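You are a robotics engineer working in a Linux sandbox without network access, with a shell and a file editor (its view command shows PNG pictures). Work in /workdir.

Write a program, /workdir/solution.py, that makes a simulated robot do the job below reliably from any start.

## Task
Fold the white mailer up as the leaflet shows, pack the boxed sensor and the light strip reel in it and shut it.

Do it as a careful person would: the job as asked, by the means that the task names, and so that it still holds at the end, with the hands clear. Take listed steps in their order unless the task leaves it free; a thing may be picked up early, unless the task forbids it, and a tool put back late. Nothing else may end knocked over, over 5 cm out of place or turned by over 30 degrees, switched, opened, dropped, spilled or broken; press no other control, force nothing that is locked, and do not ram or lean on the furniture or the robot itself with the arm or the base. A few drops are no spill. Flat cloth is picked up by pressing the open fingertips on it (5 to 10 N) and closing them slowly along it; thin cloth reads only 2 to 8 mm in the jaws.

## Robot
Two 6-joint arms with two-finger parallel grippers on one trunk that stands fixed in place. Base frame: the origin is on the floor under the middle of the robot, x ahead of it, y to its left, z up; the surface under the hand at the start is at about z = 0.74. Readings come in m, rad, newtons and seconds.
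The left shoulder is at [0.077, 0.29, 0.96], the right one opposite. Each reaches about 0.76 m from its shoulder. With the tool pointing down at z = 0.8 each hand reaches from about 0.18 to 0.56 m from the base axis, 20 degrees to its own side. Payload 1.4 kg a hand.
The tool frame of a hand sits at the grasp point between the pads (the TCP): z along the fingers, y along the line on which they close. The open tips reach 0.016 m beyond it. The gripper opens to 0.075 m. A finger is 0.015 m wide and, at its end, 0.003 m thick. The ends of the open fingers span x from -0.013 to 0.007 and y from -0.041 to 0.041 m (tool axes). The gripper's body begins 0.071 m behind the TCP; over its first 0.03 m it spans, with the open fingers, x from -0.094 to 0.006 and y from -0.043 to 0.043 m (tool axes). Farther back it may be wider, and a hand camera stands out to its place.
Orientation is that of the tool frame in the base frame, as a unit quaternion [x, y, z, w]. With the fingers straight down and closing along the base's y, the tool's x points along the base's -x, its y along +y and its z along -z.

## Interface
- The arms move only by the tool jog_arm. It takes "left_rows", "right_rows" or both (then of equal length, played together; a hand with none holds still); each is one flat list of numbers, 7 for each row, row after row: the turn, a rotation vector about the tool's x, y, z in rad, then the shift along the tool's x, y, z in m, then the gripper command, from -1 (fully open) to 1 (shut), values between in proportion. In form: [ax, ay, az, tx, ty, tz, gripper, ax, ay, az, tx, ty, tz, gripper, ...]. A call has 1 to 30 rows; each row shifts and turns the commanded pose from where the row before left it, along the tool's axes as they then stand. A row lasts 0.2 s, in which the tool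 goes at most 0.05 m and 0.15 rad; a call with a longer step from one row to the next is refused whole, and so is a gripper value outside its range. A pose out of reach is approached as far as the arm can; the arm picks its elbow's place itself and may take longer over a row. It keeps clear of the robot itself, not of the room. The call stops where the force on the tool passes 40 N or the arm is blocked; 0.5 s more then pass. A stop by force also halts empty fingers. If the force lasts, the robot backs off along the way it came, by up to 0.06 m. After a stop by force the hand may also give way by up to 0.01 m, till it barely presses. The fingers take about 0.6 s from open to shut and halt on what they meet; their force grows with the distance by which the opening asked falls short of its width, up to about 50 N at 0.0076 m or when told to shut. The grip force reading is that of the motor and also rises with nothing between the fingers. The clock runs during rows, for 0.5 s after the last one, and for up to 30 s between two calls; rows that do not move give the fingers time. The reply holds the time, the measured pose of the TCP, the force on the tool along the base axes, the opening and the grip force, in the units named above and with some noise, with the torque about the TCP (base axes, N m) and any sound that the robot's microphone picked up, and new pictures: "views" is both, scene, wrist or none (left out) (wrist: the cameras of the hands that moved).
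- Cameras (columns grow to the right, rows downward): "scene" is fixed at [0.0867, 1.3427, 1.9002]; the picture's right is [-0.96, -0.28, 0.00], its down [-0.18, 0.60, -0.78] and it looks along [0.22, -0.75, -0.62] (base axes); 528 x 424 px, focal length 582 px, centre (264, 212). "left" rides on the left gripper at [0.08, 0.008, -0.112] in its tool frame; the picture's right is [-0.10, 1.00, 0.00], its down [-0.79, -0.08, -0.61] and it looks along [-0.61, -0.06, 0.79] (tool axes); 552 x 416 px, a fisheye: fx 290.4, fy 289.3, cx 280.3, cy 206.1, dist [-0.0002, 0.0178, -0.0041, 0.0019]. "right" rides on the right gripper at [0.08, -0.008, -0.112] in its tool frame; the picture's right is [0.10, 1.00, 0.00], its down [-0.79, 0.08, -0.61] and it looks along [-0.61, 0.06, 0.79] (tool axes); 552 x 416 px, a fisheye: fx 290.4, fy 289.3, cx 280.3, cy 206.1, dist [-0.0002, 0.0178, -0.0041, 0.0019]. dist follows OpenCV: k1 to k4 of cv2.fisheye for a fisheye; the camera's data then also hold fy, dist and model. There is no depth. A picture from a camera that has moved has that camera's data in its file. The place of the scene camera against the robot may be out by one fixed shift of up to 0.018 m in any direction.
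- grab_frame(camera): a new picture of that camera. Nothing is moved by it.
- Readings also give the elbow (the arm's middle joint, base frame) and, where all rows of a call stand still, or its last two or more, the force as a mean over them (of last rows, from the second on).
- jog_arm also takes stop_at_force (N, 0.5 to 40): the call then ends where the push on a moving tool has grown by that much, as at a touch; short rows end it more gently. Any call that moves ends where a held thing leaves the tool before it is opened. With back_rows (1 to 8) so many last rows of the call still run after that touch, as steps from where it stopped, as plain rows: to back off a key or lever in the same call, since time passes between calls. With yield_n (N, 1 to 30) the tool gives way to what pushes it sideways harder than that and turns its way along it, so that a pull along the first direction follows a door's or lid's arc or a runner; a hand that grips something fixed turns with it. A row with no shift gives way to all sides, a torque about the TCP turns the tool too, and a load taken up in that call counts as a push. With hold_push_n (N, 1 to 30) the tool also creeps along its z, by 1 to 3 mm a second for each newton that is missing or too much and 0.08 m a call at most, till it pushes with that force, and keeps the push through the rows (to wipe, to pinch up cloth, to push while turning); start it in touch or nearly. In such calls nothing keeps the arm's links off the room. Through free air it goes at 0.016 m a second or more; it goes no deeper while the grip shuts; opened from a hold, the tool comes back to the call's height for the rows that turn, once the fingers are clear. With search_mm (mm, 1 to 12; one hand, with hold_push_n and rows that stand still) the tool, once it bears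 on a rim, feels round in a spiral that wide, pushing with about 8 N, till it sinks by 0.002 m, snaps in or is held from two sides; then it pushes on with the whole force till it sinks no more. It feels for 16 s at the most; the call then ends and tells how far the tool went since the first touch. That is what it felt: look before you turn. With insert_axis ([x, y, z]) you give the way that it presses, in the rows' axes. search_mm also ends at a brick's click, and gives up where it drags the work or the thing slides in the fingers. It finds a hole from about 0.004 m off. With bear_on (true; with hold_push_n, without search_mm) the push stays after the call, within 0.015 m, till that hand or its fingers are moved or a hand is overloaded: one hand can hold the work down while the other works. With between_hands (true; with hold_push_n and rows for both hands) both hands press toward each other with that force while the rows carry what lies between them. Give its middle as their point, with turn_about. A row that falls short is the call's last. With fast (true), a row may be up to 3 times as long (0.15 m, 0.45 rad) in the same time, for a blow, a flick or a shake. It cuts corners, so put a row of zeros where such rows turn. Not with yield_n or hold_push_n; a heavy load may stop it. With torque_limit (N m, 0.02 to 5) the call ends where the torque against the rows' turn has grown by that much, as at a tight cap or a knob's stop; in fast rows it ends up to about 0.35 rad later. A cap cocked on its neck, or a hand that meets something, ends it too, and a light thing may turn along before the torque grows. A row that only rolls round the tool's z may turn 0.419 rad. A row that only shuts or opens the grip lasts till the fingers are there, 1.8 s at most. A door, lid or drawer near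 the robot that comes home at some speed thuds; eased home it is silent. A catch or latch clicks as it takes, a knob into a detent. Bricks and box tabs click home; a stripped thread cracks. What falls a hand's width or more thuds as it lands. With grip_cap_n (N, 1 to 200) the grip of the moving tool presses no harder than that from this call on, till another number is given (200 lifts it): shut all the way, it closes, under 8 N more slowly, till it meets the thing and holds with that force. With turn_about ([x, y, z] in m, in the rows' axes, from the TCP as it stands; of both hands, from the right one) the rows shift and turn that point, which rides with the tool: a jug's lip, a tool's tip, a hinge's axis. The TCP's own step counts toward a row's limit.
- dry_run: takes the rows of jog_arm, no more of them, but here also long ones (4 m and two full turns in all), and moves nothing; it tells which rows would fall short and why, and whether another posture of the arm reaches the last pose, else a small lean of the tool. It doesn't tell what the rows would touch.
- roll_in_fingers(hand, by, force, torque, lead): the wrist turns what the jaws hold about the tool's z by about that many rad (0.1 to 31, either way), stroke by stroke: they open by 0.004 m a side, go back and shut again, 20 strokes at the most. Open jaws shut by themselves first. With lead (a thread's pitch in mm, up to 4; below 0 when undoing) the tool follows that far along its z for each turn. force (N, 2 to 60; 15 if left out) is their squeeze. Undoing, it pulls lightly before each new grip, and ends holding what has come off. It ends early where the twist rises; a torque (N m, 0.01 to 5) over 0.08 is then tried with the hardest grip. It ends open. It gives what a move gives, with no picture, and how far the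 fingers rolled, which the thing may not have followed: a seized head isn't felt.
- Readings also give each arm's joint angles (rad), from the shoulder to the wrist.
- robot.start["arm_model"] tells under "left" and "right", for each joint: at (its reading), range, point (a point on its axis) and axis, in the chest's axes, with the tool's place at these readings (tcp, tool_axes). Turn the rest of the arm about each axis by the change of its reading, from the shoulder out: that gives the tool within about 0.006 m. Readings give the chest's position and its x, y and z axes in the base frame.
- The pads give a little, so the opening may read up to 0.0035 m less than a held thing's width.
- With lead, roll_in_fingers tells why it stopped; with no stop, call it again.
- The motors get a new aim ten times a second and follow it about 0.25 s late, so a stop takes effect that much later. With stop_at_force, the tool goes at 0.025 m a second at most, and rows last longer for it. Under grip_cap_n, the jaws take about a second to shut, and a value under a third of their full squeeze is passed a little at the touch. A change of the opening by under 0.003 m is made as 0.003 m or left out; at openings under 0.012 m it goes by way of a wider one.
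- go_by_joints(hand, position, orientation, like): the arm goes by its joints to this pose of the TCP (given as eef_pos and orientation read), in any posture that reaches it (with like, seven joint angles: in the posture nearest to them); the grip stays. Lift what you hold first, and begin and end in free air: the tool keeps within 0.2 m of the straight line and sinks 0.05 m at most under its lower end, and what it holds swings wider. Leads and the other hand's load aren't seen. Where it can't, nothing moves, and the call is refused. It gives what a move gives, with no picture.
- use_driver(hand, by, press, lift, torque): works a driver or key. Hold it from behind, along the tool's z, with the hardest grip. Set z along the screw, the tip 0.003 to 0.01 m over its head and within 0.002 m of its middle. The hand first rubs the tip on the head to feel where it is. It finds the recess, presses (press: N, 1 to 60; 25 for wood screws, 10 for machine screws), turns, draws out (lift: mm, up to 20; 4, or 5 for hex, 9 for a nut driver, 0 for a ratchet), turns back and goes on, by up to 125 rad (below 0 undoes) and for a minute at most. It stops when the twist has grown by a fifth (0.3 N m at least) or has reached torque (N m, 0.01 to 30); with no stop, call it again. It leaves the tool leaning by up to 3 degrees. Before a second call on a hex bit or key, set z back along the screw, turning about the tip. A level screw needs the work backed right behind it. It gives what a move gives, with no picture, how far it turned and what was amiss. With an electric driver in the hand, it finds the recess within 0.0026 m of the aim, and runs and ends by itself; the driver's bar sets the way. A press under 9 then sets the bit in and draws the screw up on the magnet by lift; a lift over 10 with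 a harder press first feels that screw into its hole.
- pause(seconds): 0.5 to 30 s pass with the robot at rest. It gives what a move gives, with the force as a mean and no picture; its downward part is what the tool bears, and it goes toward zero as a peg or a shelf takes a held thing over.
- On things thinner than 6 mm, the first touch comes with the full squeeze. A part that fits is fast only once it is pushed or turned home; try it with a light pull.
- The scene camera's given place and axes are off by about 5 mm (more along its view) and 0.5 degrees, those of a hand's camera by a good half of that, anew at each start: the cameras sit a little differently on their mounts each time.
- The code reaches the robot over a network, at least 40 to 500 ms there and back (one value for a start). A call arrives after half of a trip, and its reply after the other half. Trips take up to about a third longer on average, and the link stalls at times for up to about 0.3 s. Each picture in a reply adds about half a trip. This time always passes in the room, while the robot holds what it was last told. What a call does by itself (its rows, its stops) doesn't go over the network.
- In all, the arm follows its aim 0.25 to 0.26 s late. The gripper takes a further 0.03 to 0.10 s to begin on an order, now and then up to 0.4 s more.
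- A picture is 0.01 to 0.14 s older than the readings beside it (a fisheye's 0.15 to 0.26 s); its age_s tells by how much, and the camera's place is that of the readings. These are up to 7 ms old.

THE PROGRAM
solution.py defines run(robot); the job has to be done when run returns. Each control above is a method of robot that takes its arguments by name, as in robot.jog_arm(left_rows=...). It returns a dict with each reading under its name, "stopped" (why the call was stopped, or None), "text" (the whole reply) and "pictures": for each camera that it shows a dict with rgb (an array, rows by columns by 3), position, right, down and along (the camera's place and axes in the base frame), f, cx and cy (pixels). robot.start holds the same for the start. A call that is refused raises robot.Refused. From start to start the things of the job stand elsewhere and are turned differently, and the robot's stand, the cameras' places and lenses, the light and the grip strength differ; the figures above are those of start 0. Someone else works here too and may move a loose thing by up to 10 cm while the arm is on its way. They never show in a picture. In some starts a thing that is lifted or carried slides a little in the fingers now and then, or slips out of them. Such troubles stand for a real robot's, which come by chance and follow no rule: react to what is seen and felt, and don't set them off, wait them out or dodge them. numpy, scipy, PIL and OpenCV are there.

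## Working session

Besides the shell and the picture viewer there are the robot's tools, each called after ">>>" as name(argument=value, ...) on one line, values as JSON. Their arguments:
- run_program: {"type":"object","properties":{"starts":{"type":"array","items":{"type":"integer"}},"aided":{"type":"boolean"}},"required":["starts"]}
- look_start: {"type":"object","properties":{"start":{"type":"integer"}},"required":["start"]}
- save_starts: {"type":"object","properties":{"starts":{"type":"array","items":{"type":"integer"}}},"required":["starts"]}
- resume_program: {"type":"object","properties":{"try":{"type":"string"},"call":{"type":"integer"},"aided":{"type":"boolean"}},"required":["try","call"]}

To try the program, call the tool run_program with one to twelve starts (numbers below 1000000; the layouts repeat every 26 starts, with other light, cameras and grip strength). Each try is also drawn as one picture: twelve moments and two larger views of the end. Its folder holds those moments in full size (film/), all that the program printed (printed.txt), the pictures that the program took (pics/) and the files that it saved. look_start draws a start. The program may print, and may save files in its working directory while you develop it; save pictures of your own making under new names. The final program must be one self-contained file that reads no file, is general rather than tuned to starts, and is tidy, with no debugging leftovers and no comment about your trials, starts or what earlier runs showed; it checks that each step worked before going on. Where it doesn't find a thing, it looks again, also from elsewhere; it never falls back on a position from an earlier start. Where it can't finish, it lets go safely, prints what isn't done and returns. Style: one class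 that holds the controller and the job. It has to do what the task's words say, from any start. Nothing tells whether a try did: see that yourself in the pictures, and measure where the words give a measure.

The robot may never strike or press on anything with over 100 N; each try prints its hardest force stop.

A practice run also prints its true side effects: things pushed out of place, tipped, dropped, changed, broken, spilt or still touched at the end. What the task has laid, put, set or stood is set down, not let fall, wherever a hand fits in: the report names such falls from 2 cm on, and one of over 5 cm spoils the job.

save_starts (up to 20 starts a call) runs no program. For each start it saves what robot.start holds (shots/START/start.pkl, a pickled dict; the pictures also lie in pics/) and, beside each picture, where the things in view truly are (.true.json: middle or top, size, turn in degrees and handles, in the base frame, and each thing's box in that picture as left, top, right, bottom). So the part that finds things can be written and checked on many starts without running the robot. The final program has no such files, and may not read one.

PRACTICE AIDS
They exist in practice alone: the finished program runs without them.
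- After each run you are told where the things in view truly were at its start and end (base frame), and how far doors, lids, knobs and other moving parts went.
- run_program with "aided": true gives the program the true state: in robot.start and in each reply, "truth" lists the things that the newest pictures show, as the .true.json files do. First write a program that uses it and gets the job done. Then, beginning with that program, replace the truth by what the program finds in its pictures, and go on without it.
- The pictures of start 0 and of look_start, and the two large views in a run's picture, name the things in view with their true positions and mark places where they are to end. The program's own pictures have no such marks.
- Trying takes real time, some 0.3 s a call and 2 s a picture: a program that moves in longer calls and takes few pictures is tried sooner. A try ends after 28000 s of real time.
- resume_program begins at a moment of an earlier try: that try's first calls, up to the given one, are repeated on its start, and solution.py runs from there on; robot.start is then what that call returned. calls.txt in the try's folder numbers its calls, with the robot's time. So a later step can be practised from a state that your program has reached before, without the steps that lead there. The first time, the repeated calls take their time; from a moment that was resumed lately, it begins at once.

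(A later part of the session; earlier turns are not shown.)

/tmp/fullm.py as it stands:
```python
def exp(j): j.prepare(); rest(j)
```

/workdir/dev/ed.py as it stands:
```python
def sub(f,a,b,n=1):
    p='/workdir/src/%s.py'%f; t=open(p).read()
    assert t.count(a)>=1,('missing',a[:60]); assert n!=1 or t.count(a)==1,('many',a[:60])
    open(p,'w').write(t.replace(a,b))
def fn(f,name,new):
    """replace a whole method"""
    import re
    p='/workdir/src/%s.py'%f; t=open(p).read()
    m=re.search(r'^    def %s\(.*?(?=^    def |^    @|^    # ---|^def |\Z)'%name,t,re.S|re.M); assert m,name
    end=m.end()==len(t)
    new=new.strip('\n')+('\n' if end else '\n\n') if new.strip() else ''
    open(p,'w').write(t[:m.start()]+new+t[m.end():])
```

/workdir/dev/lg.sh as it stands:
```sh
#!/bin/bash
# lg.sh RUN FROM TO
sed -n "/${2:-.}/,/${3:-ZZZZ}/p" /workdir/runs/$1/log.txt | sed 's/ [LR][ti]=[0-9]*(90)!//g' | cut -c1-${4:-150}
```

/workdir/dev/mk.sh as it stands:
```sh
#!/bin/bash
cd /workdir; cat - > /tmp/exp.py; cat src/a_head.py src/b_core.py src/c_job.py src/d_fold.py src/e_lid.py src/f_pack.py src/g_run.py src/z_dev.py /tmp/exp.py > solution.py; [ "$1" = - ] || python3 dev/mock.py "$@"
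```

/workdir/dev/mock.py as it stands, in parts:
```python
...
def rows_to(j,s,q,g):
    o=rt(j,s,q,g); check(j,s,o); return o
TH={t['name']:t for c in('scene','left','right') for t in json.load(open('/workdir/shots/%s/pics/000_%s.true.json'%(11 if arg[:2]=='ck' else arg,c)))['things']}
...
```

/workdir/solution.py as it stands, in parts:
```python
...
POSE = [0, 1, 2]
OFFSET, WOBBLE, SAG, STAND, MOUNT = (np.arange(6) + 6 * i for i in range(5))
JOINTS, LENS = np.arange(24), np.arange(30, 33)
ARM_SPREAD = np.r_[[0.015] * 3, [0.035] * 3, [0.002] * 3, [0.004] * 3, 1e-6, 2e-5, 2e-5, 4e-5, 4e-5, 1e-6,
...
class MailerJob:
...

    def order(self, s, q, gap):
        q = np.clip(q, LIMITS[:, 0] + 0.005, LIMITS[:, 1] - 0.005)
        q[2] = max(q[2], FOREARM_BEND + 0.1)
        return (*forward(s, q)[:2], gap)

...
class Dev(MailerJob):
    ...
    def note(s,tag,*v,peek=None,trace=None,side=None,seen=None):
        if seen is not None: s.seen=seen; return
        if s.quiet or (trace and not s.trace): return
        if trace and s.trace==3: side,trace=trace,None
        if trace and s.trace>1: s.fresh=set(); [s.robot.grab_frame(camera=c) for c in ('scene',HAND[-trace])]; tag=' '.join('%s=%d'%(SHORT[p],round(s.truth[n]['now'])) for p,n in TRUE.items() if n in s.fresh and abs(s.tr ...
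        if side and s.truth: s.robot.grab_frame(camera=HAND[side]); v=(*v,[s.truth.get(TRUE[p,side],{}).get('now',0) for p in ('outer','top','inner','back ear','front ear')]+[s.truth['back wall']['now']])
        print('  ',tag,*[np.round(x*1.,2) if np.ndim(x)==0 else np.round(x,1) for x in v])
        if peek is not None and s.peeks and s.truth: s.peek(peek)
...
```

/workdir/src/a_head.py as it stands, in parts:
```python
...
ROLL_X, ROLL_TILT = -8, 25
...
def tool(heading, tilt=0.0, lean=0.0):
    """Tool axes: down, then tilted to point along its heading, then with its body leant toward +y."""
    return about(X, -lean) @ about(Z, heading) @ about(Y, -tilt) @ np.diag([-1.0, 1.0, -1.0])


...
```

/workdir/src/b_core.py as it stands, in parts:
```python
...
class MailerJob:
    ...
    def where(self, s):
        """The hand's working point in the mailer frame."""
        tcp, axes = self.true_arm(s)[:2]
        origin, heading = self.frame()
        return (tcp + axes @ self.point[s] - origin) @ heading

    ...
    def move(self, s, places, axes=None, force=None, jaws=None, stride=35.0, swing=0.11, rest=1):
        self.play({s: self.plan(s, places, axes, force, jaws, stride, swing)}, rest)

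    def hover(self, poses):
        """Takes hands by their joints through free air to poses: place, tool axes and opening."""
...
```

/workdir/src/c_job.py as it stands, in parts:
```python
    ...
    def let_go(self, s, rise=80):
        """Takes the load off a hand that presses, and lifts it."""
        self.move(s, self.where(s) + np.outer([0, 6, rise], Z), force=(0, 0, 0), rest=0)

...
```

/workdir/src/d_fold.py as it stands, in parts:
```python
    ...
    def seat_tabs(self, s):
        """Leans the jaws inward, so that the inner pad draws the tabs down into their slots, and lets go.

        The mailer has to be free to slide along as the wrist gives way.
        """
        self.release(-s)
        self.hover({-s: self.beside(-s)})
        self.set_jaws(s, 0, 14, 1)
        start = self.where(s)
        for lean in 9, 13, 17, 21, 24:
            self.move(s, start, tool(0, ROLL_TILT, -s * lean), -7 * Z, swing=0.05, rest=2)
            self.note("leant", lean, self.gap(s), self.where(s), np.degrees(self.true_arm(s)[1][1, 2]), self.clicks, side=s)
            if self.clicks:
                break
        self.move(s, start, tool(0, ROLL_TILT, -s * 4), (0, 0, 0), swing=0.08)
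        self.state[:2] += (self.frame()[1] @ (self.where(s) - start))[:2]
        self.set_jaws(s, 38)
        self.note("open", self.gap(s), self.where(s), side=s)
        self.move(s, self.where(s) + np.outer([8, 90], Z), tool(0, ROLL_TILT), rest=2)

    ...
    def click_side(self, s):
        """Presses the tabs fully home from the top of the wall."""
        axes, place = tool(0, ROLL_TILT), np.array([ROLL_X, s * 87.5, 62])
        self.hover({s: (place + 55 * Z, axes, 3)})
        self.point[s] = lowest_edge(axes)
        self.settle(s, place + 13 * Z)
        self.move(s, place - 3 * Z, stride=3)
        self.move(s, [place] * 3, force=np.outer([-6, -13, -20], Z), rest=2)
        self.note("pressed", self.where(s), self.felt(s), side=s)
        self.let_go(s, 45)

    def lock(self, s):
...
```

```bash
cd /workdir && cat src/e_lid.py src/f_pack.py
```

```text
    # ---------------------------------------------------------------- shutting

    def tuck_path(self, s, steps, push):
        """Places, tool axes and forces with which jaws that hold the tuck flap give it and the lid these angles."""
        path = []
        for lid, tuck in steps:
            place = self.on_card("tuck", (264, s * 53, 0), {"lid": lid, "tuck": tuck})[0]
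            slope = max(lid + tuck, 0)
            path.append((place, about(Y, -slope) @ tool(-s * 90, np.interp(slope, [0, 75], [64, 52])), push * about(Y, -lid) @ X))
        return zip(*path)

    def fold_tuck(self, s):
        lid, tuck = self.angle("lid"), self.angle("tuck")
        (place,), (axes,), _ = self.tuck_path(s, [(lid, tuck)], 0)
        self.hover({s: (place - 70 * axes[:, 2], axes, 56)})
        self.settle(s, place, tolerance=3)
        self.set_jaws(s, 0, 45, 5)
        self.note("gap", self.gap(s))
        steps = [(np.interp(angle, [tuck, 115], [lid, -38]), angle) for angle in np.linspace(tuck, 115, 6)[1:]]
        self.move(s, *self.tuck_path(s, steps, 3.5), swing=0.1, rest=6)
        self.note("peak", self.where(s), peek=-s)
        self.move(s, *self.tuck_path(s, [(-22, 88), (-6, 62)], 0), swing=0.14)
        self.assume("tuck", 60)
        self.assume("lid", -10)
        self.set_jaws(s, 30)
        self.back_out(s, 70)

    def wing_swing(self, s):
        """Places of the front fingertip, forces and openings with which it swings a wing in."""
        start, lid, path = self.angle(("wing", s)), self.angle("lid"), []
        for angle in [start - 22, start] + [a for a in (20, 36, 52, 68, 84, 100, 116, 132) if a > start + 8]:
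            push, radius = np.interp(angle - start, [0, 25], [0, 3.8]), np.interp(angle, [20, 52, 84, 116], [39, 40, 37, 34])
            give = 2.6 * push * max(np.cos(np.radians(angle)), 0) + np.interp(angle, [100, 132], [0, max(3 - lid, 0)])
            point = np.interp(angle, [52, 100], [163, 173]), s * (82 + radius), -3.5
            place, card = self.on_card(("wing", s), point, {"lid": lid + give, ("wing", s): angle})
            path.append((place, push * card[:, 2], np.interp(angle, [20, 66, 84, 100, 116, 132], [36, 58, 58, 50, 39, 33])))
        return zip(*path)

    def fold_wing(self, s, axes):
        """The front finger swings a wing round, the rear one passes behind the lid, and the jaws crease the wing against it."""
        places, forces, gaps = self.wing_swing(s)
        self.point[s] = TIP + s * gaps[0] / 2 * Y
        self.move(s, places[0] - 45 * axes[:, 2], axes, (0, 0, 0), gaps[0], rest=2)
        self.look(s)
        lid, (places, forces, gaps) = self.angle("lid"), self.wing_swing(s)
        self.settle(s, places[0], tolerance=3)
        self.follow(s, places[1:], axes, forces[1:], gaps[1:], finger=s, within=3.5)
        self.note("swung", places[-1] - self.where(s), peek=s)
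        rear = self.on_card("lid", (177, s * 52, -1.5), {"lid": 3})[0]
        self.point[s] = TIP - s * 11 * Y
        self.move(s, rear, force=(0, -s * 2, 0), jaws=22, stride=5)
        self.set_jaws(s, 0, 25, 10)
        self.note("creased", self.gap(s), self.where(s), peek=s)
        self.assume(("wing", s), *((88, 5) if self.gap(s) > 3.8 else (22, 12)))
        self.point[s] = TIP - s * 37 * Y
        self.move(s, rear + 10 * X, force=(0, 0, 0), jaws=74, stride=8)
        self.back_out(s, 75)
        self.assume("lid", (lid + 3) / 2, 5)

    def fold_flaps(self, s):
        """Turns in the tuck flap and one wing of the lid while the other hand holds the tray."""
        wing, flipped = ("wing", s), about(Y, -9) @ tool(-s * 99, 52) @ about(Z, 180)
        if self.angle("tuck") >= 48 and self.angle(wing) >= 86:
            return
        beside = (30, s * 200, 210), tool(-s * 75, 50), 75
        self.hover({s: beside})
        self.hold_by_wall(-s, -22, 44, 45, self.bench(80))
        self.see(s, {"lid": (-35, 25)})
        for _ in self.until_bent("tuck", 48):
            self.fold_tuck(s)
            self.hover({s: beside})
            self.see(s, {"lid": (-35, 25), "tuck": (0, 100)})
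        self.hover({s: ((50, s * 210, 180), flipped, 36)})
        for _ in self.until_bent(wing, 86):
            self.see(s, {wing: (-30, 110)})
            self.fold_wing(s, flipped)
            self.hover({s: ((30, s * 180, 175), flipped, 60)})
            self.see(s, {"lid": (-25, 25), wing: (-10, 115)})
        self.hover({s: ((30, s * 230, 180), flipped, 60)})
        self.hover({s: beside})
        self.release(-s)

    def corner_path(self, s, steps):
        """Places of the front fingertip on the tuck flap, tool axes, forces, and openings that put the rear one on the lid."""
        path = []
        for lid, tuck, play in steps:
            angles, pitch = {"lid": lid, "tuck": tuck}, np.interp(lid, [0, 20, 70], [3, 3, 38])
            place, flap = self.on_card("tuck", (273, 0, -1.5), angles)
            corner, top = self.on_card("lid", (229.5, 0, -1.5), angles)
            gap = (place - corner) @ top[:, 2] / np.cos(np.radians(lid - pitch)) + play
            force = np.interp(tuck, [60, 115], [0, 4.5]) * flap[:, 2] + 3 * (play == 0) * top[:, 2]
            path.append((place, about(Y, -pitch) @ tool(-s * 90, 35), force, min(gap, 72)))
        return zip(*path)

    def back_up(self, s):
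        """Sets the backs of the shut fingers behind the back wall, so that the tray can't slide away."""
        axes = tool(0, -5, s * 55)
        self.hover({s: ((80, s * 135, 125), axes, 0)})
        self.point[s] = TIP + 6 * X
        self.settle(s, [(74, s * 90, 70), (70, s * 15, 35)], tolerance=3)
        self.settle(s, (57, s * 15, 35), tolerance=2, stride=5)
        self.note("backed", self.where(s), self.felt(s), peek=-s)

    def lower_lid(self, s):
        """Holds the tuck flap well in while the lid comes down, until the flap is behind the front wall."""
        lid, tuck = self.angle("lid"), min(self.angle("tuck"), 65)
        steps = [(lid, tuck - 20, 30)] + [(lid + 2, angle, 22 if lid < 30 else 4) for angle in np.linspace(tuck + 5, 118, 4)]
        steps += [(angle, 120, 0) for angle in (8, 18, 28, 40, 52, 62, 69) if angle > lid + 2]
        places, axes, forces, gaps = self.corner_path(s, steps)
        self.point[s] = TIP - s * gaps[0] / 2 * Y
        self.settle(s, [places[0] + [0, s * 40, 25], places[0]], axes[0], gaps[0], tolerance=3)
        self.follow(s, places[1:], axes[1:], forces[1:], gaps[1:], finger=-s)
        self.note("lowered", self.gap(s), peek=-s)

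    def press_lid(self, s):
        """Presses a lid whose tuck flap is inside home with the rear finger."""
        for lid, pitch, gap in (72, 22, 56), (78, 8, 66), (86, 0, 70), (90, 0, 70):
            place, top = self.on_card("lid", (193, 0, -4), {"lid": lid})
            self.point[s] = TIP + s * gap / 2 * Y
            self.move(s, place, about(Y, -pitch) @ tool(-s * 90, 35), 3.5 * top[:, 2], gap, stride=6, rest=0)
            self.note("pushed", place - self.where(s), peek=-s)
        self.move(s, [place] * 2, force=np.outer([-10, -17], Z), rest=3)
        self.note("pressed", place - self.where(s), peek=-s)
        self.let_go(s, 60)

    def see_lid(self):
        """Looks from both sides how far the lid and its tuck flap are turned."""
        self.hover({s: ((-20, s * 170, 230), tool(-s * 80, 30), 72) for s in HAND})
        self.doubt(POSE, [5, 5, 0.04])
        for s in -1, 1:
            self.refit_from(self.take_view(s), [ANGLE["lid"], ANGLE["tuck"]], np.radians(LID_SHAPES), 0.07)
            self.see(s)

    def lid_is_home(self, s):
        """Presses on the rear and on the front of the lid, and feels whether the front lies as low."""
        axes, heights = tool(-s * 90, 20), []
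        self.hover({s: ((40, s * 30, 140), axes, 0)})
        for x in 40, -40:
            self.pin(s, x, 0, axes, 8, 64)
            heights.append(self.where(s)[2])
            self.let_go(s, 55)
        self.note("heights", *heights)
        return heights[1] < heights[0] + 3.5

    def close_lid(self):
        """Shuts the lid with the left hand while the right one backs the tray."""
        self.see_lid()
        for _ in self.until(lambda: self.angle("lid") > 76 and self.lid_is_home(1), "the lid does not go home", 3):
            self.back_up(-1)
            self.see(1)
            if self.angle("lid") < 64:
                self.lower_lid(1)
            self.press_lid(1)
            self.move(-1, [(72, -20, 38), (80, -135, 125)])
            self.see_lid()

    # ---------------------------------------------------------------- the sensor and the reel

    def spot_reel(self, view, floor):
        """Where a black ring round a white label shows, and how clearly."""
        height = floor + ITEMS["reel"]["height"]
        seen, light, white = (self.table_map(view, image, height, 2) for image in (1 + 0 * view["green"], view["rgb"].max(2), view["rgb"].min(2)))
        offset = 2 * np.mgrid[-22:23, -22:23]
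        radius, sector = np.hypot(*offset), np.floor(np.arctan2(*offset) / np.pi * 4) % 8

        def mean(image, mask):
            share = cv2.filter2D(seen, -1, mask / mask.sum())
            return np.where(share > 0.6, cv2.filter2D(image, -1, mask / mask.sum()) / np.maximum(share, 0.6), np.nan)

        ring = np.array([mean(2 * light - white, (abs(radius - 24) < 2.5) & (sector == k)) for k in range(8)])
        around = np.array([mean(2 * light - white, (abs(radius - 39) < 4) & (sector == k)) for k in range(8)])
        label = mean(np.minimum(2 * white - light, 0.9), radius < 17)
        darkest = np.nan_to_num(ring).sum(0) / np.maximum(np.isfinite(ring).sum(0), 1)
        score = np.nan_to_num(label - (darkest + np.nan_to_num(ring).max(0)) / 2) * ((around > ring + 0.08).sum(0) >= 5)
        row, column = np.unravel_index(score.argmax(), score.shape)
        return (np.array([2.0 * row, 2.0 * column - 700, 0]), score.max()) if score.max() > 0.2 else None

    def spot_sensor(self, view, floor):
        """Where the outline of a blue carton fits, and how well."""
        red, green, blue = np.moveaxis(view["rgb"], 2, 0)
        item = ITEMS["sensor"]
        seen, blueness = (self.table_map(view, image, floor + item["height"], 2) for image in (1 + 0 * red, blue - (red + 3 * green) / 4))
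        density = cv2.blur(((blueness > 0.2) * 1.0)[:420], (25, 25))
        if density.max() < 0.3:
            return None
        row, column = np.clip(np.unravel_index(density.argmax(), density.shape), 50, (450, 650))
        seen, blueness = (image[row - 50:row + 50, column - 50:column + 50] for image in (seen, blueness))
        solid = np.zeros((100, 100), np.float32)
        cv2.fillConvexPoly(solid, cv2.convexHull(cv2.findNonZero(np.uint8(blueness > 0.42 * np.percentile(blueness, 96)))), 1)
        eye = self.camera(view, self.state)[1]
        foot = (eye[:2] - [2 * row, 2 * column - 700]) * item["height"] / (eye[2] - TABLE - floor)
        best = 0, None
        for heading in np.radians(np.arange(-90, 90, 2)):
            corners = np.array([(x, y) for x in (-40, 40) for y in (-25, 25)]) @ turn(heading * Z)[:2, :2].T
            shape = np.zeros((81, 81), np.float32)
            cv2.fillConvexPoly(shape, cv2.convexHull(np.int32((np.r_[corners, corners + foot][:, ::-1] / 2 + 40) * 16)), 1, shift=4)
            score = cv2.filter2D((2 * solid - 1) * seen, -1, shape, borderType=cv2.BORDER_CONSTANT) / max(shape.sum(), solid.sum())
            i, j = np.unravel_index(score.argmax(), score.shape)
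            if score.max() > best[0]:
                best = score.max(), np.array([2.0 * (row - 50 + i), 2.0 * (column - 50 + j) - 700, heading])
        return best[::-1] if best[0] > 0.45 else None

    def spot(self, name, view, floor=0.0):
        """The pose (x, y, heading) in the base frame of an item that lies flat, and a score, or None."""
        return (self.spot_sensor if name == "sensor" else self.spot_reel)(view, floor)

    @staticmethod
    def grasp_for(name, pose, tilts):
        """The margin of reach, the hand, and the tool's heading in the base frame and its tilt for taking an item."""
        s, corners, options = 1 if pose[1] > 0 else -1, np.vstack(hand_parts(75)), []
        for heading in np.degrees(pose[2]) + np.array([-180, 0, 180]) if name == "sensor" else range(-75, 76, 15):
            for tilt in tilts:
                axes = tool(heading, tilt)
                places = [np.array([*pose[:2], TABLE + 20]) - back * axes[:, 2] for back in (0, 100)]
                hand = np.vstack([corners @ axes.T + place for place in places])
                trunk = np.maximum(hand[:, 0] - TRUNK_FRONT, hand[:, 2] - TRUNK_TOP).min()
                margin = min(*(inverse(s, place, axes)[1] for place in places), trunk / 160, 0.35)
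                options.append((margin - abs(heading) / 2000 - abs(tilt - CARRY_TILT) / 500, s, heading, tilt))
        return max(options)

    def seek(self, name):
        """Looks for an item where it was last seen, then over the rest of the table."""
        side = np.sign(self.items[name][1] if name in self.items else ITEMS[name]["slot"])
        spots = [self.items[name][:2]] if name in self.items else []
        spots += [(x, s * y) for s in (side, -side) for x, y in ((430, 330), (300, 300), (560, 420), (330, 480), (300, 100))]
        for x, y in spots:
            s = 1 if y > 0 else -1
            place = np.clip(x - 30, 290, 480), s * max(abs(y), 240), 220
            heading = np.degrees(np.arctan2(y - place[1], 150))
            self.hover({-s: self.aside(-s), s: (*self.in_base(place, tool(heading, np.clip((x - 290) / 8, 3, 35))), 75)})
            found = self.spot(name, self.take_view(s))
            if found:
                self.items[name] = found[0]
                return
        raise Unfinished(f"the {name} is not to be seen")

    def pull_near(self, s, name):
        """Hooks the fingertips behind an item that is too far to take, and slides it toward the shoulder."""
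        x, y, turned = self.items[name]
        heading = np.arctan2(y - 300 * s, x - 60)
        extent = abs(np.array([np.cos(turned - heading), np.sin(turned - heading)])) @ [40, 25] if name == "sensor" else 28
        middle, axes = self.in_base((x, y, 9), tool(np.degrees(heading), 48))
        away = unit(axes[:, 2] * [1, 1, 0])
        self.hover({s: (middle + 60 * Z, axes, 30)})
        self.settle(s, middle + (extent + 17) * away + [[0, 0, 25], [0, 0, 0]], tolerance=3, stride=15)
        self.move(s, middle - 90 * away, stride=10)
        self.items[name][:2] = (self.frame()[0] + self.frame()[1] @ (self.where(s) - (extent + 10) * away))[:2]
        self.move(s, self.where(s) + 15 * away + [[0, 0, 10], [0, 0, 80]])

    def holds(self, s, name):
        return abs(self.gap(s) - ITEMS[name]["width"] + 1.5) < 6

    def take(self, name, tilts):
        """Finds an item and takes it just off the table. Gives the hand that holds it and the tool's tilt."""
        self.hover({s: self.aside(s) for s in HAND})
        known = name in self.items
        for _ in range(10):
            if not known:
                self.seek(name)
            pose = self.items[name]
            margin, s, heading, tilt = self.grasp_for(name, pose, tilts)
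            if margin < 0.05 and np.linalg.norm(pose[:2] - [60, 300 * s]) > 480:
                self.pull_near(s, name)
                known = False
                continue
            place, axes = self.in_base((*pose[:2], 0), tool(heading, tilt))
            self.hover({s: (place + 35 * Z - 60 * axes[:, 2], axes, 75)})
            found = self.spot(name, self.take_view(s))
            self.note("spotted", pose, found[0] if found else 0)
            known = found is not None
            if not known:
                continue
            self.items[name] = found[0]
            if np.linalg.norm(found[0][:2] - pose[:2]) > 12 or abs(np.sin(found[0][2] - pose[2])) > 0.15:
                continue
            heading += np.degrees(np.arctan(np.tan(found[0][2] - pose[2])))
            place, axes = self.in_base((*found[0][:2], 5), tool(heading, tilt))
            place += ITEMS[name]["grip"] * axes[:, 2] * [1, 1, 0]
            self.settle(s, [place - 35 * axes[:, 2], place], axes, tolerance=2, stride=15)
            self.set_jaws(s, 0, 12, 8)
            self.move(s, place + 14 * Z, stride=8)
            self.note("taken", self.gap(s), self.where(s) - place, peek=s)
            if self.holds(s, name):
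                return s, tilt
            self.set_jaws(s, 75)
            self.let_go(s)
            known = False
        raise Unfinished(f"the {name} could not be taken")

    def carry(self, s, name, places, axes, stride=25.0):
        """Carries an item through places for as long as it stays in the jaws, and sets it down at the last one."""
        for place, own in zip(places, np.broadcast_to(axes, (len(places), 3, 3))):
            if not self.holds(s, name):
                break
            self.move(s, place, own, stride=stride, rest=0)
            self.items[name] = np.r_[(self.frame()[0] + self.frame()[1] @ self.where(s))[:2], 0]
        held = self.holds(s, name)
        if held:
            self.move(s, places[-1], force=-3 * Z, stride=5, rest=2)
            self.note("down", self.where(s), self.felt(s), self.gap(s), peek=s)
            self.set_jaws(s, ITEMS[name]["width"] + 9, rest=4)
        back = self.frame()[1].T @ self.aim[s][1][:, 2]
        self.move(s, self.where(s) + np.array([25 * Z, 95 * Z - 35 * back]), force=(0, 0, 0))
        return held

    def room_at(self, name, place):
        """How far an item at a place of the base frame is from where the blank, and the hands at its edges, will be."""
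        def distance(pose):
            return np.linalg.norm((EDGE_POINT @ turn(pose[2] * Z).T)[:, :2] + pose[:2] - place[:2], axis=1).min()

        way = np.linspace([[*self.state[:2], wrapped(self.state[2])], self.bench(62)], [self.bench(80) + SKEW] * 2, 12).reshape(-1, 3)
        return min(min(map(distance, way)) - 25, distance(self.bench(62)) - 75) - ITEMS[name]["radius"]

    def lies_well(self, name):
        """Whether an item is handy for packing, and out of the way of what is still to be folded."""
        pose = self.items[name]
        return self.grasp_for(name, pose, [CARRY_TILT])[0] > 0.1 and (len(self.locked) == 2 or self.room_at(name, pose) > 0)

    def make_room(self, name):
        """Moves an item to a better place if it needs one."""
        if name not in self.items:
            self.seek(name)
        for _ in range(3):
            if self.lies_well(name):
                return
            s, tilt = self.take(name, (CARRY_TILT, 15, 0, -15))
            spots = [np.array([x, s * y]) for x in np.arange(max(self.table_edge + 70, 395), 520, 20) for y in range(300, 480, 20)]
            spot = max(spots, key=lambda at: min(self.room_at(name, at), 20) - np.linalg.norm(at - self.items[name][:2]) / 20)
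            place, axes = self.in_base((*spot, 5), tool(0, tilt))
            self.carry(s, name, np.linspace(self.where(s), place + 14 * Z, 4)[1:].tolist() + [place],
                       [self.axes(s), self.axes(s), axes, axes])
            self.seek(name)

    def put_in(self, name):
        """Sets an item down in its half of the tray. Tells whether it lies there."""
        self.make_room(name)
        s, slot = self.take(name, [CARRY_TILT])[0], ITEMS[name]["slot"]
        level, leaning = tool(0, CARRY_TILT), tool(0, CARRY_TILT, -np.sign(slot) * 8)
        self.move(s, (-10, s * 200, 22), level, rest=2)
        self.look(s, widely=True)
        places = [(-10, s * 160, 88), (-7, slot * 0.7, 88), (-2, slot * 0.8, 55), (4, slot, 22), (10, slot, 15), (15, slot, 11)]
        try:
            placed = self.carry(s, name, places, [level] * 2 + [leaning] * 4)
        except Bumped:
            self.carry(s, name, [(*self.where(s)[:2], 100), *((-10, s * 220, z) for z in (100, 20, 5))], level)
            raise
        self.hover({s: ((-75, slot, 150), tool(0, 8), 75)})
        self.see(s)
        found = self.spot(name, self.take_view(s), CARD)
        inside = found and (abs(self.in_base((*found[0][:2], 0), np.eye(3))[0][:2]) < [45, 75]).all()
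        self.note("inside", placed, self.in_base((*found[0][:2], 0), np.eye(3))[0] if found else 0, found[1] if found else 0)
        return inside or placed

    def pack(self, name):
        for _ in self.until(lambda: name in self.packed, f"the {name} does not stay in the jaws"):
            if self.put_in(name):
                self.packed.add(name)
```

```bash
cd /workdir && python3 - <<'E'
exec(open('/workdir/dev/ed.py').read())
sub('d_fold',"self.move(s, self.where(s) + np.outer([8, 90], Z), tool(0, ROLL_TILT), rest=2)","self.move(s, self.where(s) + [[0, 0, 8], [-25, 0, 90]], tool(0, ROLL_TILT), rest=0)")
sub('d_fold',"self.hover({s: (place + 55 * Z, axes, 3)})","self.hover({s: (place + [-20, 0, 55], axes, 3)})")
sub('d_fold',"        self.let_go(s, 45)\n","        self.move(s, self.where(s) + [[0, 0, 0], [0, 0, 6], [-20, 0, 50]], force=(0, 0, 0), rest=0)\n")
E
for st in 15 20 25; do echo "#### $st"; dev/mk.sh $st < /tmp/fullm.py | grep -E 'trunk|ik=|hand=|table=|TUCK|mock|Error|error' ; done; grep -n "side_closed\|self.clicks" src/d_fold.py; dev/lg.sh 114_start90 . zzzz | head -40
```

```text
#### 15
start_back:1175 r cmdhand=3
hold_by_wall:1332 r Rfe=1 Ro=4 Rt=1 Ri=1 cmdtrunk=7
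fold_tuck:1521 l TUCK=0 Lw=1 LID=1
fold_tuck:1523 l Lw=2 LID=2 TUCK=2
hold_by_wall:1332 l Lt=2 Li=4 Lo=4 cmdtrunk=8
lower_lid:1613 l TUCK=0 LID=5
press_lid:1621 l TUCK=5
press_lid:1623 l TUCK=6
press_lid:1625 l TUCK=2
close_lid:1656 l TUCK=1
mock t=836
#### 20
start_back:1175 r cmdhand=3
hold_by_wall:1332 r Rfe=1 Ro=4 Rt=1 Ri=1 cmdtrunk=7
fold_tuck:1521 l TUCK=0 Lw=1 LID=1
fold_tuck:1523 l Lw=2 LID=2 TUCK=2
hold_by_wall:1332 l Lt=2 Li=4 Lo=4 cmdtrunk=8
lower_lid:1613 l TUCK=0 LID=5
press_lid:1621 l TUCK=5
press_lid:1623 l TUCK=6
press_lid:1625 l TUCK=2
close_lid:1656 l TUCK=1
mock t=772
#### 25
start_back:1175 r cmdhand=3
hold_by_wall:1332 r Rfe=1 Ro=4 Rt=1 Ri=1 cmdtrunk=7
fold_tuck:1521 l TUCK=0 Lw=1 LID=1
fold_tuck:1523 l Lw=2 LID=2 TUCK=2
hold_by_wall:1332 l Lt=2 Li=4 Lo=4 cmdtrunk=8
lower_lid:1613 l TUCK=0 LID=5
press_lid:1621 l TUCK=5
press_lid:1623 l TUCK=6
press_lid:1625 l TUCK=2
close_lid:1656 l TUCK=1
mock t=796
373:            self.note("leant", lean, self.gap(s), self.where(s), np.degrees(self.true_arm(s)[1][1, 2]), self.clicks, side=s)
374:            if self.clicks:
382:    def side_closed(self, s):
388:        self.forget(panels, shapes[0 if self.clicks else 1], 0.07)
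424:            self.clicks = 0
427:            self.side_closed(s) if self.angle(outer) > 25 else self.see(s)
436:            if self.side_closed(s):
437:                if not self.clicks:
439:                if self.clicks or attempt:
== fold_front
   drag 1.11 1.0 [  0 190   0] [   0 -130    0]
   expected [389.3 -20. ] 24.04
  #0 LLOOKFAIL  | 389 -20 24.0 d [52 -8] -24.0
  #1 RLOOKFAIL  | 389 -20 24.0 d [52 -8] -24.0
  #3 Rlook  | 429 -6 0.9 d [12  0] -0.9
   drag 1.24 1.0 [ 88 110   0] [   0 -190    0]
   expected [400.7 -18.8] 20.27
  #4 Llook  | 407 -18 16.0 d [13 -1] 0.0
  #5 Rlook  | 408 -17 16.3 d [11 -2] -0.3
   drag 1.25 1.0 [ 88 110   0] [   0 -190    0]
   expected [406.3 -20.5] 22.18
  #6 Llook  | 406 -20 22.1 d [11 -2] -0.1
  #7 Rlook  | 407 -19 22.1 d [10 -2] -0.1
  #8 Rlook  | 407 -19 22.2 d [10 -2] -0.2
   gap 63.0 [-83.4 -76.8   2. ] 1.78 0.69
   gap 53.6 [-82.  -78.3  -2.4] [-0.2 -2.2 20.5]
  #9 peek Rfe=50 | 407 -19 22.2 d [10 -2] -0.2
  #10 Rlook Rfe=23 | 407 -17 21.3 d [10  0] -0.3
  #11 Llook  | 406 -17 21.5 d [11  0] -0.5
   land -1.37 [-1.2  0.6 10.1]
   hover [ -94.6 -155.2    1.5] [-0.8  0.5 -1.2]
   gap 2.4 [-97.8 -98.2  11.6]
   peak [ -54.1 -105.    37.6]
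  #12 peek F=93 Rfe=-33 | 406 -17 21.6 d [15 -4] 2.4 tilt 1
  #13 Rlook F=50 Rfe=1 | 407 -17 21.9 d [11 -2] 0.1
   peak [ -5.4 -55.8  17.5]
  #14 peek F=161 Lfe=-77 Rfe=-77 | 407 -17 21.9 d [11 -2] 0.1
  #15 Rlook F=93 Lfe=-42(-47)! Rfe=-42 | 408 -17 22.2 d [11 -1] -0.2
DONE
```

```bash
cd /workdir && cat > dev/final.py <<'E'
import re,ast,subprocess
src=''.join(open('/workdir/src/%s.py'%n).read() for n in 'a_head b_core c_job d_fold e_lid f_pack g_run'.split())
out=''.join(l for l in src.splitlines(True) if not l.lstrip().startswith('self.note('))
assert 'note(' not in out
open('/workdir/solution.py','w').write(out)
t=ast.parse(out)
names=[n.id for n in ast.walk(t) if isinstance(n,ast.Name) and isinstance(n.ctx,ast.Load)]+[n.attr for n in ast.walk(t) if isinstance(n,ast.Attribute) and isinstance(n.ctx,ast.Load)]
for f in ast.walk(t):
    if isinstance(f,ast.FunctionDef):
        st={n.id for n in ast.walk(f) if isinstance(n,ast.Name) and isinstance(n.ctx,ast.Store)}|{a.arg for a in f.args.args}
        ld={n.id for n in ast.walk(f) if isinstance(n,ast.Name) and isinstance(n.ctx,ast.Load)}
        if st-ld-{'_'}: print('unused in',f.name,st-ld-{'_'})
        if f.name not in names and f.name not in('run','__init__'): print('unused function',f.name)
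for n in t.body:
    if isinstance(n,ast.Assign):
        for x in ast.walk(n.targets[0]):
            if isinstance(x,ast.Name) and x.id not in names: print('unused global',x.id)
print(len(out.splitlines()),'lines, longest',max(map(len,out.splitlines())))
E
python3 dev/final.py && python3 -c "import solution" && cp -r src old/src_115
```

```text
unused in order {'self'}
unused global OFFSET
unused global SAG
unused global STAND
1886 lines, longest 146
```

```bash
cd /workdir && python3 - <<'E'
exec(open('/workdir/dev/ed.py').read())
sub('b_core',"    def order(self, s, q, gap):","    @staticmethod\n    def order(s, q, gap):")
sub('a_head',"""OFFSET, WOBBLE, SAG, STAND, MOUNT = (np.arange(6) + 6 * i for i in range(5))
JOINTS, LENS = np.arange(24), np.arange(30, 33)""","""JOINTS, WOBBLE, MOUNT, LENS = np.arange(24), np.arange(6, 12), np.arange(24, 30), np.arange(30, 33)""")
E
sed -i 's/o=rt(j,s,q,g)/o=rt(s,q,g)/' dev/mock.py; grep -n "OFFSET\|SAG\|STAND" dev/off.py src/z_dev.py; python3 dev/final.py; dev/mk.sh 3 < /tmp/fullm.py | tail -2; dev/mk.sh - < /tmp/full.py; tail -3 solution.py
```

```text
1886 lines, longest 146
close_lid:1656 l TUCK=1
mock t=793
SILENT=False
SILENT=True
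def exp(j): j.prepare(); rest(j)
```

>>> run_program(starts=[280,285,260,262,264,266,268,270,273,274,276,278])

```text
start 280: the program ran to its end; ended at 954 s after 650 calls; force stops 0; side effects: none; picture: runs/115_start280/film.png
truly, at the start (base frame, m): white mailer middle [0.334, -0.013, 0.741], turned -85.0 degrees; boxed sensor middle [0.4, 0.355, 0.749], turned -26.0 degrees; white mailer inside top [0.338, -0.013, 0.743], turned -85.0 degrees; light strip reel middle [0.322, -0.364, 0.748], turned -19.0 degrees; white mailer right front ear middle [0.259, -0.136, 0.741], turned to -0.0 degrees (shut 90.0, open 0.0); white mailer right outer wall middle [0.346, -0.138, 0.741], turned to -0.0 degrees (shut 90.0, open 0.0); white mailer right wall top middle [0.349, -0.173, 0.741], turned to 0.0 degrees (shut 90.0, open 0.0); white mailer right inner wall middle [0.352, -0.207, 0.741], turned to 0.0 degrees (shut 90.0, open 0.0); white mailer left outer wall middle [0.322, 0.111, 0.741], turned to -0.0 degrees (shut 90.0, open 0.0); white mailer left wall top middle [0.319, 0.146, 0.741], turned to 0.0 degrees (shut 90.0, open 0.0); white mailer left inner wall middle [0.316, 0.18, 0.741], turned to 0.0 degrees (shut 90.0, open 0.0); white mailer left front ear middle [0.237, 0.093, 0.741], turned to -0.0 degrees (shut 90.0, open 0.0); white mailer left back ear middle [0.409, 0.109, 0.741], turned to 0.0 degrees (shut 90.0, open 0.0); white mailer front wall middle [0.247, -0.022, 0.741], turned to 0.0 degrees (shut 90.0, open 0.0); white mailer right back ear middle [0.431, -0.12, 0.741], turned to 0.0 degrees (shut 90.0, open 0.0); white mailer back wall middle [0.422, -0.005, 0.741], turned to -0.0 degrees (shut 90.0, open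 0.0)
truly, at the end (base frame, m): white mailer left wall top middle [0.385, 0.097, 0.805], turned to 80.0 degrees (shut 90.0, open 0.0); white mailer right wall top middle [0.395, -0.083, 0.805], turned to 79.9 degrees (shut 90.0, open 0.0); white mailer left outer wall middle [0.385, 0.1, 0.773], turned to 89.6 degrees (shut 90.0, open 0.0); white mailer left inner wall middle [0.385, 0.093, 0.775], turned to 99.2 degrees (shut 90.0, open 0.0); white mailer left lid wing middle [0.386, 0.087, 0.779], turned to 95.4 degrees (shut 90.0, open 0.0); white mailer right outer wall middle [0.396, -0.086, 0.773], turned to 89.6 degrees (shut 90.0, open 0.0); white mailer right inner wall middle [0.395, -0.079, 0.775], turned to 99.4 degrees (shut 90.0, open 0.0); white mailer lid middle [0.39, 0.007, 0.802], turned to 91.2 degrees (shut 90.0, open 0.0); white mailer front wall middle [0.333, 0.004, 0.773], turned to 89.2 degrees (shut 90.0, open 0.0); white mailer tuck flap middle [0.336, 0.004, 0.772], turned to 88.4 degrees (shut 90.0, open 0.0); white mailer back wall middle [0.446, 0.01, 0.773], turned to 91.2 degrees (shut 90.0, open 0.0)
truly, parts that move: white mailer right front ear turns from 90 (shut) to 0 (open) degrees: -0 at the start, -78.7 to 156.4 on the way, 89.5 at the end; white mailer right outer wall turns from 90 (shut) to 0 (open) degrees: -0 at the start, -0.1 to 90.4 on the way, 89.6 at the end; white mailer right wall top turns from 90 (shut) to 0 (open) degrees: 0 at the start, -1 to 97.2 on the way, 79.9 at the end; white mailer right inner wall turns from 90 (shut) to 0 (open) degrees: 0 at the start, 0 to 110.6 on the way, 99.4 at the end; white mailer left outer wall turns from 90 (shut) to 0 (open) degrees: -0 at the start, -0.1 to 90.4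 on the way, 89.6 at the end; white mailer left wall top turns from 90 (shut) to 0 (open) degrees: 0 at the start, -0.3 to 97.4 on the way, 80 at the end; white mailer left inner wall turns from 90 (shut) to 0 (open) degrees: 0 at the start, 0 to 107.7 on the way, 99.2 at the end; white mailer left front ear turns from 90 (shut) to 0 (open) degrees: -0 at the start, -78.7 to 156.6 on the way, 89.5 at the end
DONE | looks failed 0

start 285: the program ran to its end; ended at 1071 s after 720 calls; force stops 1, the hardest at 41 N; side effects: none; picture: runs/115_start285/film.png
truly, at the start (base frame, m): white mailer middle [0.327, 0.073, 0.741], turned -78.0 degrees; boxed sensor middle [0.403, 0.407, 0.749], turned 154.0 degrees; white mailer inside top [0.331, 0.074, 0.743], turned -78.0 degrees; light strip reel middle [0.484, -0.231, 0.748], turned -4.0 degrees; white mailer right wall top middle [0.36, -0.083, 0.741], turned to 0.0 degrees (shut 90.0, open 0.0); white mailer right outer wall middle [0.353, -0.049, 0.741], turned to -0.0 degrees (shut 90.0, open 0.0); white mailer right inner wall middle [0.368, -0.116, 0.741], turned to 0.0 degrees (shut 90.0, open 0.0); white mailer right front ear middle [0.266, -0.057, 0.741], turned to -0.0 degrees (shut 90.0, open 0.0); white mailer left wall top middle [0.293, 0.23, 0.741], turned to 0.0 degrees (shut 90.0, open 0.0); white mailer left inner wall middle [0.286, 0.263, 0.741], turned to 0.0 degrees (shut 90.0, open 0.0); white mailer left outer wall middle [0.301, 0.196, 0.741], turned to -0.0 degrees (shut 90.0, open 0.0); white mailer right back ear middle [0.436, -0.021, 0.741], turned to 0.0 degrees (shut 90.0, open 0.0); white mailer left back ear middle [0.388, 0.204, 0.741], turned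 to 0.0 degrees (shut 90.0, open 0.0); white mailer front wall middle [0.241, 0.055, 0.741], turned to 0.0 degrees (shut 90.0, open 0.0); white mailer left front ear middle [0.218, 0.168, 0.741], turned to -0.0 degrees (shut 90.0, open 0.0); white mailer left lid wing middle [0.476, 0.213, 0.741], turned to 0.0 degrees (shut 90.0, open 0.0)
truly, at the end (base frame, m): white mailer right wall top middle [0.383, -0.095, 0.805], turned to 80.2 degrees (shut 90.0, open 0.0); white mailer left wall top middle [0.379, 0.086, 0.805], turned to 80.4 degrees (shut 90.0, open 0.0); white mailer right outer wall middle [0.384, -0.098, 0.773], turned to 89.6 degrees (shut 90.0, open 0.0); white mailer right inner wall middle [0.383, -0.091, 0.775], turned to 99.1 degrees (shut 90.0, open 0.0); white mailer left outer wall middle [0.379, 0.089, 0.773], turned to 89.6 degrees (shut 90.0, open 0.0); white mailer left inner wall middle [0.379, 0.082, 0.775], turned to 98.8 degrees (shut 90.0, open 0.0); white mailer left lid wing middle [0.38, 0.075, 0.779], turned to 95.0 degrees (shut 90.0, open 0.0); white mailer lid middle [0.381, -0.005, 0.802], turned to 91.2 degrees (shut 90.0, open 0.0); white mailer front wall middle [0.324, -0.006, 0.773], turned to 89.2 degrees (shut 90.0, open 0.0); white mailer tuck flap middle [0.327, -0.006, 0.772], turned to 88.4 degrees (shut 90.0, open 0.0); white mailer back wall middle [0.437, -0.003, 0.773], turned to 91.2 degrees (shut 90.0, open 0.0)
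truly, parts that move: white mailer right wall top turns from 90 (shut) to 0 (open) degrees: 0 at the start, -0.5 to 96.9 on the way, 80.2 at the end; white mailer right outer wall turns from 90 (shut) to 0 (open) degrees: -0 at the start, -0.1 to 90.4 on the way, 89.6 at the end; white mailer right inner wall turns from 90 (shut) to 0 (open) degrees: 0 at the start, 0 to 112.1 on the way, 99.1 at the end; white mailer right front ear turns from 90 (shut) to 0 (open) degrees: -0 at the start, -77.7 to 157.3 on the way, 89.5 at the end; white mailer left wall top turns from 90 (shut) to 0 (open) degrees: 0 at the start, -3.9 to 99.1 on the way, 80.4 at the end; white mailer left inner wall turns from 90 (shut) to 0 (open) degrees: 0 at the start, 0 to 109.4 on the way, 98.8 at the end; white mailer left outer wall turns from 90 (shut) to 0 (open) degrees: -0 at the start, -0.1 to 90.4 on the way, 89.6 at the end; white mailer right back ear turns from 90 (shut) to 0 (open) degrees: 0 at the start, -6.6 to 144.9 on the way, 89.5 at the end
DONE | looks failed 0

start 260: the program ran to its end; ended at 957 s after 677 calls; force stops 0; side effects: none; picture: runs/115_start260/film.png
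truly, at the start (base frame, m): white mailer middle [0.457, 0.024, 0.741], turned -88.0 degrees; boxed sensor middle [0.363, 0.357, 0.749], turned 161.0 degrees; light strip reel middle [0.363, -0.216, 0.748], turned 54.0 degrees; white mailer right front ear middle [0.375, -0.095, 0.741], turned to -0.0 degrees (shut 90.0, open 0.0); white mailer front wall middle [0.369, 0.02, 0.741], turned to 0.0 degrees (shut 90.0, open 0.0); white mailer right outer wall middle [0.462, -0.101, 0.741], turned to -0.0 degrees (shut 90.0, open 0.0); white mailer right wall top middle [0.463, -0.136, 0.741], turned to 0.0 degrees (shut 90.0, open 0.0); white mailer left front ear middle [0.366, 0.135, 0.741], turned to -0.0 degrees (shut 90.0, open 0.0); white mailer right inner wall middle [0.465, -0.17, 0.741], turned to 0.0 degrees (shut 90.0, open 0.0); white mailer left wall top middle [0.451, 0.183, 0.741], turned to 0.0 degrees (shut 90.0, open 0.0); white mailer left outer wall middle [0.452, 0.148, 0.741], turned to -0.0 degrees (shut 90.0, open 0.0); white mailer left inner wall middle [0.449, 0.218, 0.741], turned to 0.0 degrees (shut 90.0, open 0.0); white mailer right back ear middle [0.548, -0.088, 0.741], turned to 0.0 degrees (shut 90.0, open 0.0); white mailer back wall middle [0.545, 0.027, 0.741], turned to -0.0 degrees (shut 90.0, open 0.0); white mailer left back ear middle [0.539, 0.142, 0.741], turned to 0.0 degrees (shut 90.0, open 0.0); white mailer right lid wing middle [0.636, -0.075, 0.741], turned to 0.0 degrees (shut 90.0, open 0.0)
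truly, at the end (base frame, m): white mailer left wall top middle [0.399, 0.098, 0.805], turned to 78.9 degrees (shut 90.0, open 0.0); white mailer right wall top middle [0.408, -0.082, 0.805], turned to 80.1 degrees (shut 90.0, open 0.0); white mailer left outer wall middle [0.399, 0.101, 0.773], turned to 89.7 degrees (shut 90.0, open 0.0); white mailer left inner wall middle [0.399, 0.094, 0.775], turned to 100.3 degrees (shut 90.0, open 0.0); white mailer right outer wall middle [0.408, -0.085, 0.773], turned to 89.6 degrees (shut 90.0, open 0.0); white mailer left lid wing middle [0.4, 0.088, 0.779], turned to 95.6 degrees (shut 90.0, open 0.0); white mailer right inner wall middle [0.408, -0.078, 0.775], turned to 99.1 degrees (shut 90.0, open 0.0); white mailer lid middle [0.404, 0.008, 0.802], turned to 91.2 degrees (shut 90.0, open 0.0); white mailer front wall middle [0.346, 0.005, 0.773], turned to 89.2 degrees (shut 90.0, open 0.0); white mailer tuck flap middle [0.349, 0.005, 0.772], turned to 88.4 degrees (shut 90.0, open 0.0); white mailer back wall middle [0.459, 0.011, 0.773], turned to 91.2 degrees (shut 90.0, open 0.0)
truly, parts that move: white mailer right front ear turns from 90 (shut) to 0 (open) degrees: -0 at the start, -77.3 to 156.2 on the way, 89.5 at the end; white mailer front wall turns from 90 (shut) to 0 (open) degrees: 0 at the start, 0 to 160.9 on the way, 89.2 at the end; white mailer right outer wall turns from 90 (shut) to 0 (open) degrees: -0 at the start, -1.6 to 90.4 on the way, 89.6 at the end; white mailer right wall top turns from 90 (shut) to 0 (open) degrees: 0 at the start, -2.5 to 98 on the way, 80.1 at the end; white mailer left front ear turns from 90 (shut) to 0 (open) degrees: -0 at the start, -77.3 to 156.3 on the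 way, 89.5 at the end; white mailer right inner wall turns from 90 (shut) to 0 (open) degrees: 0 at the start, -0.1 to 110.1 on the way, 99.1 at the end; white mailer left wall top turns from 90 (shut) to 0 (open) degrees: 0 at the start, -0.4 to 98.1 on the way, 78.9 at the end; white mailer left outer wall turns from 90 (shut) to 0 (open) degrees: -0 at the start, -0.1 to 90.4 on the way, 89.7 at the end
DONE | looks failed 0

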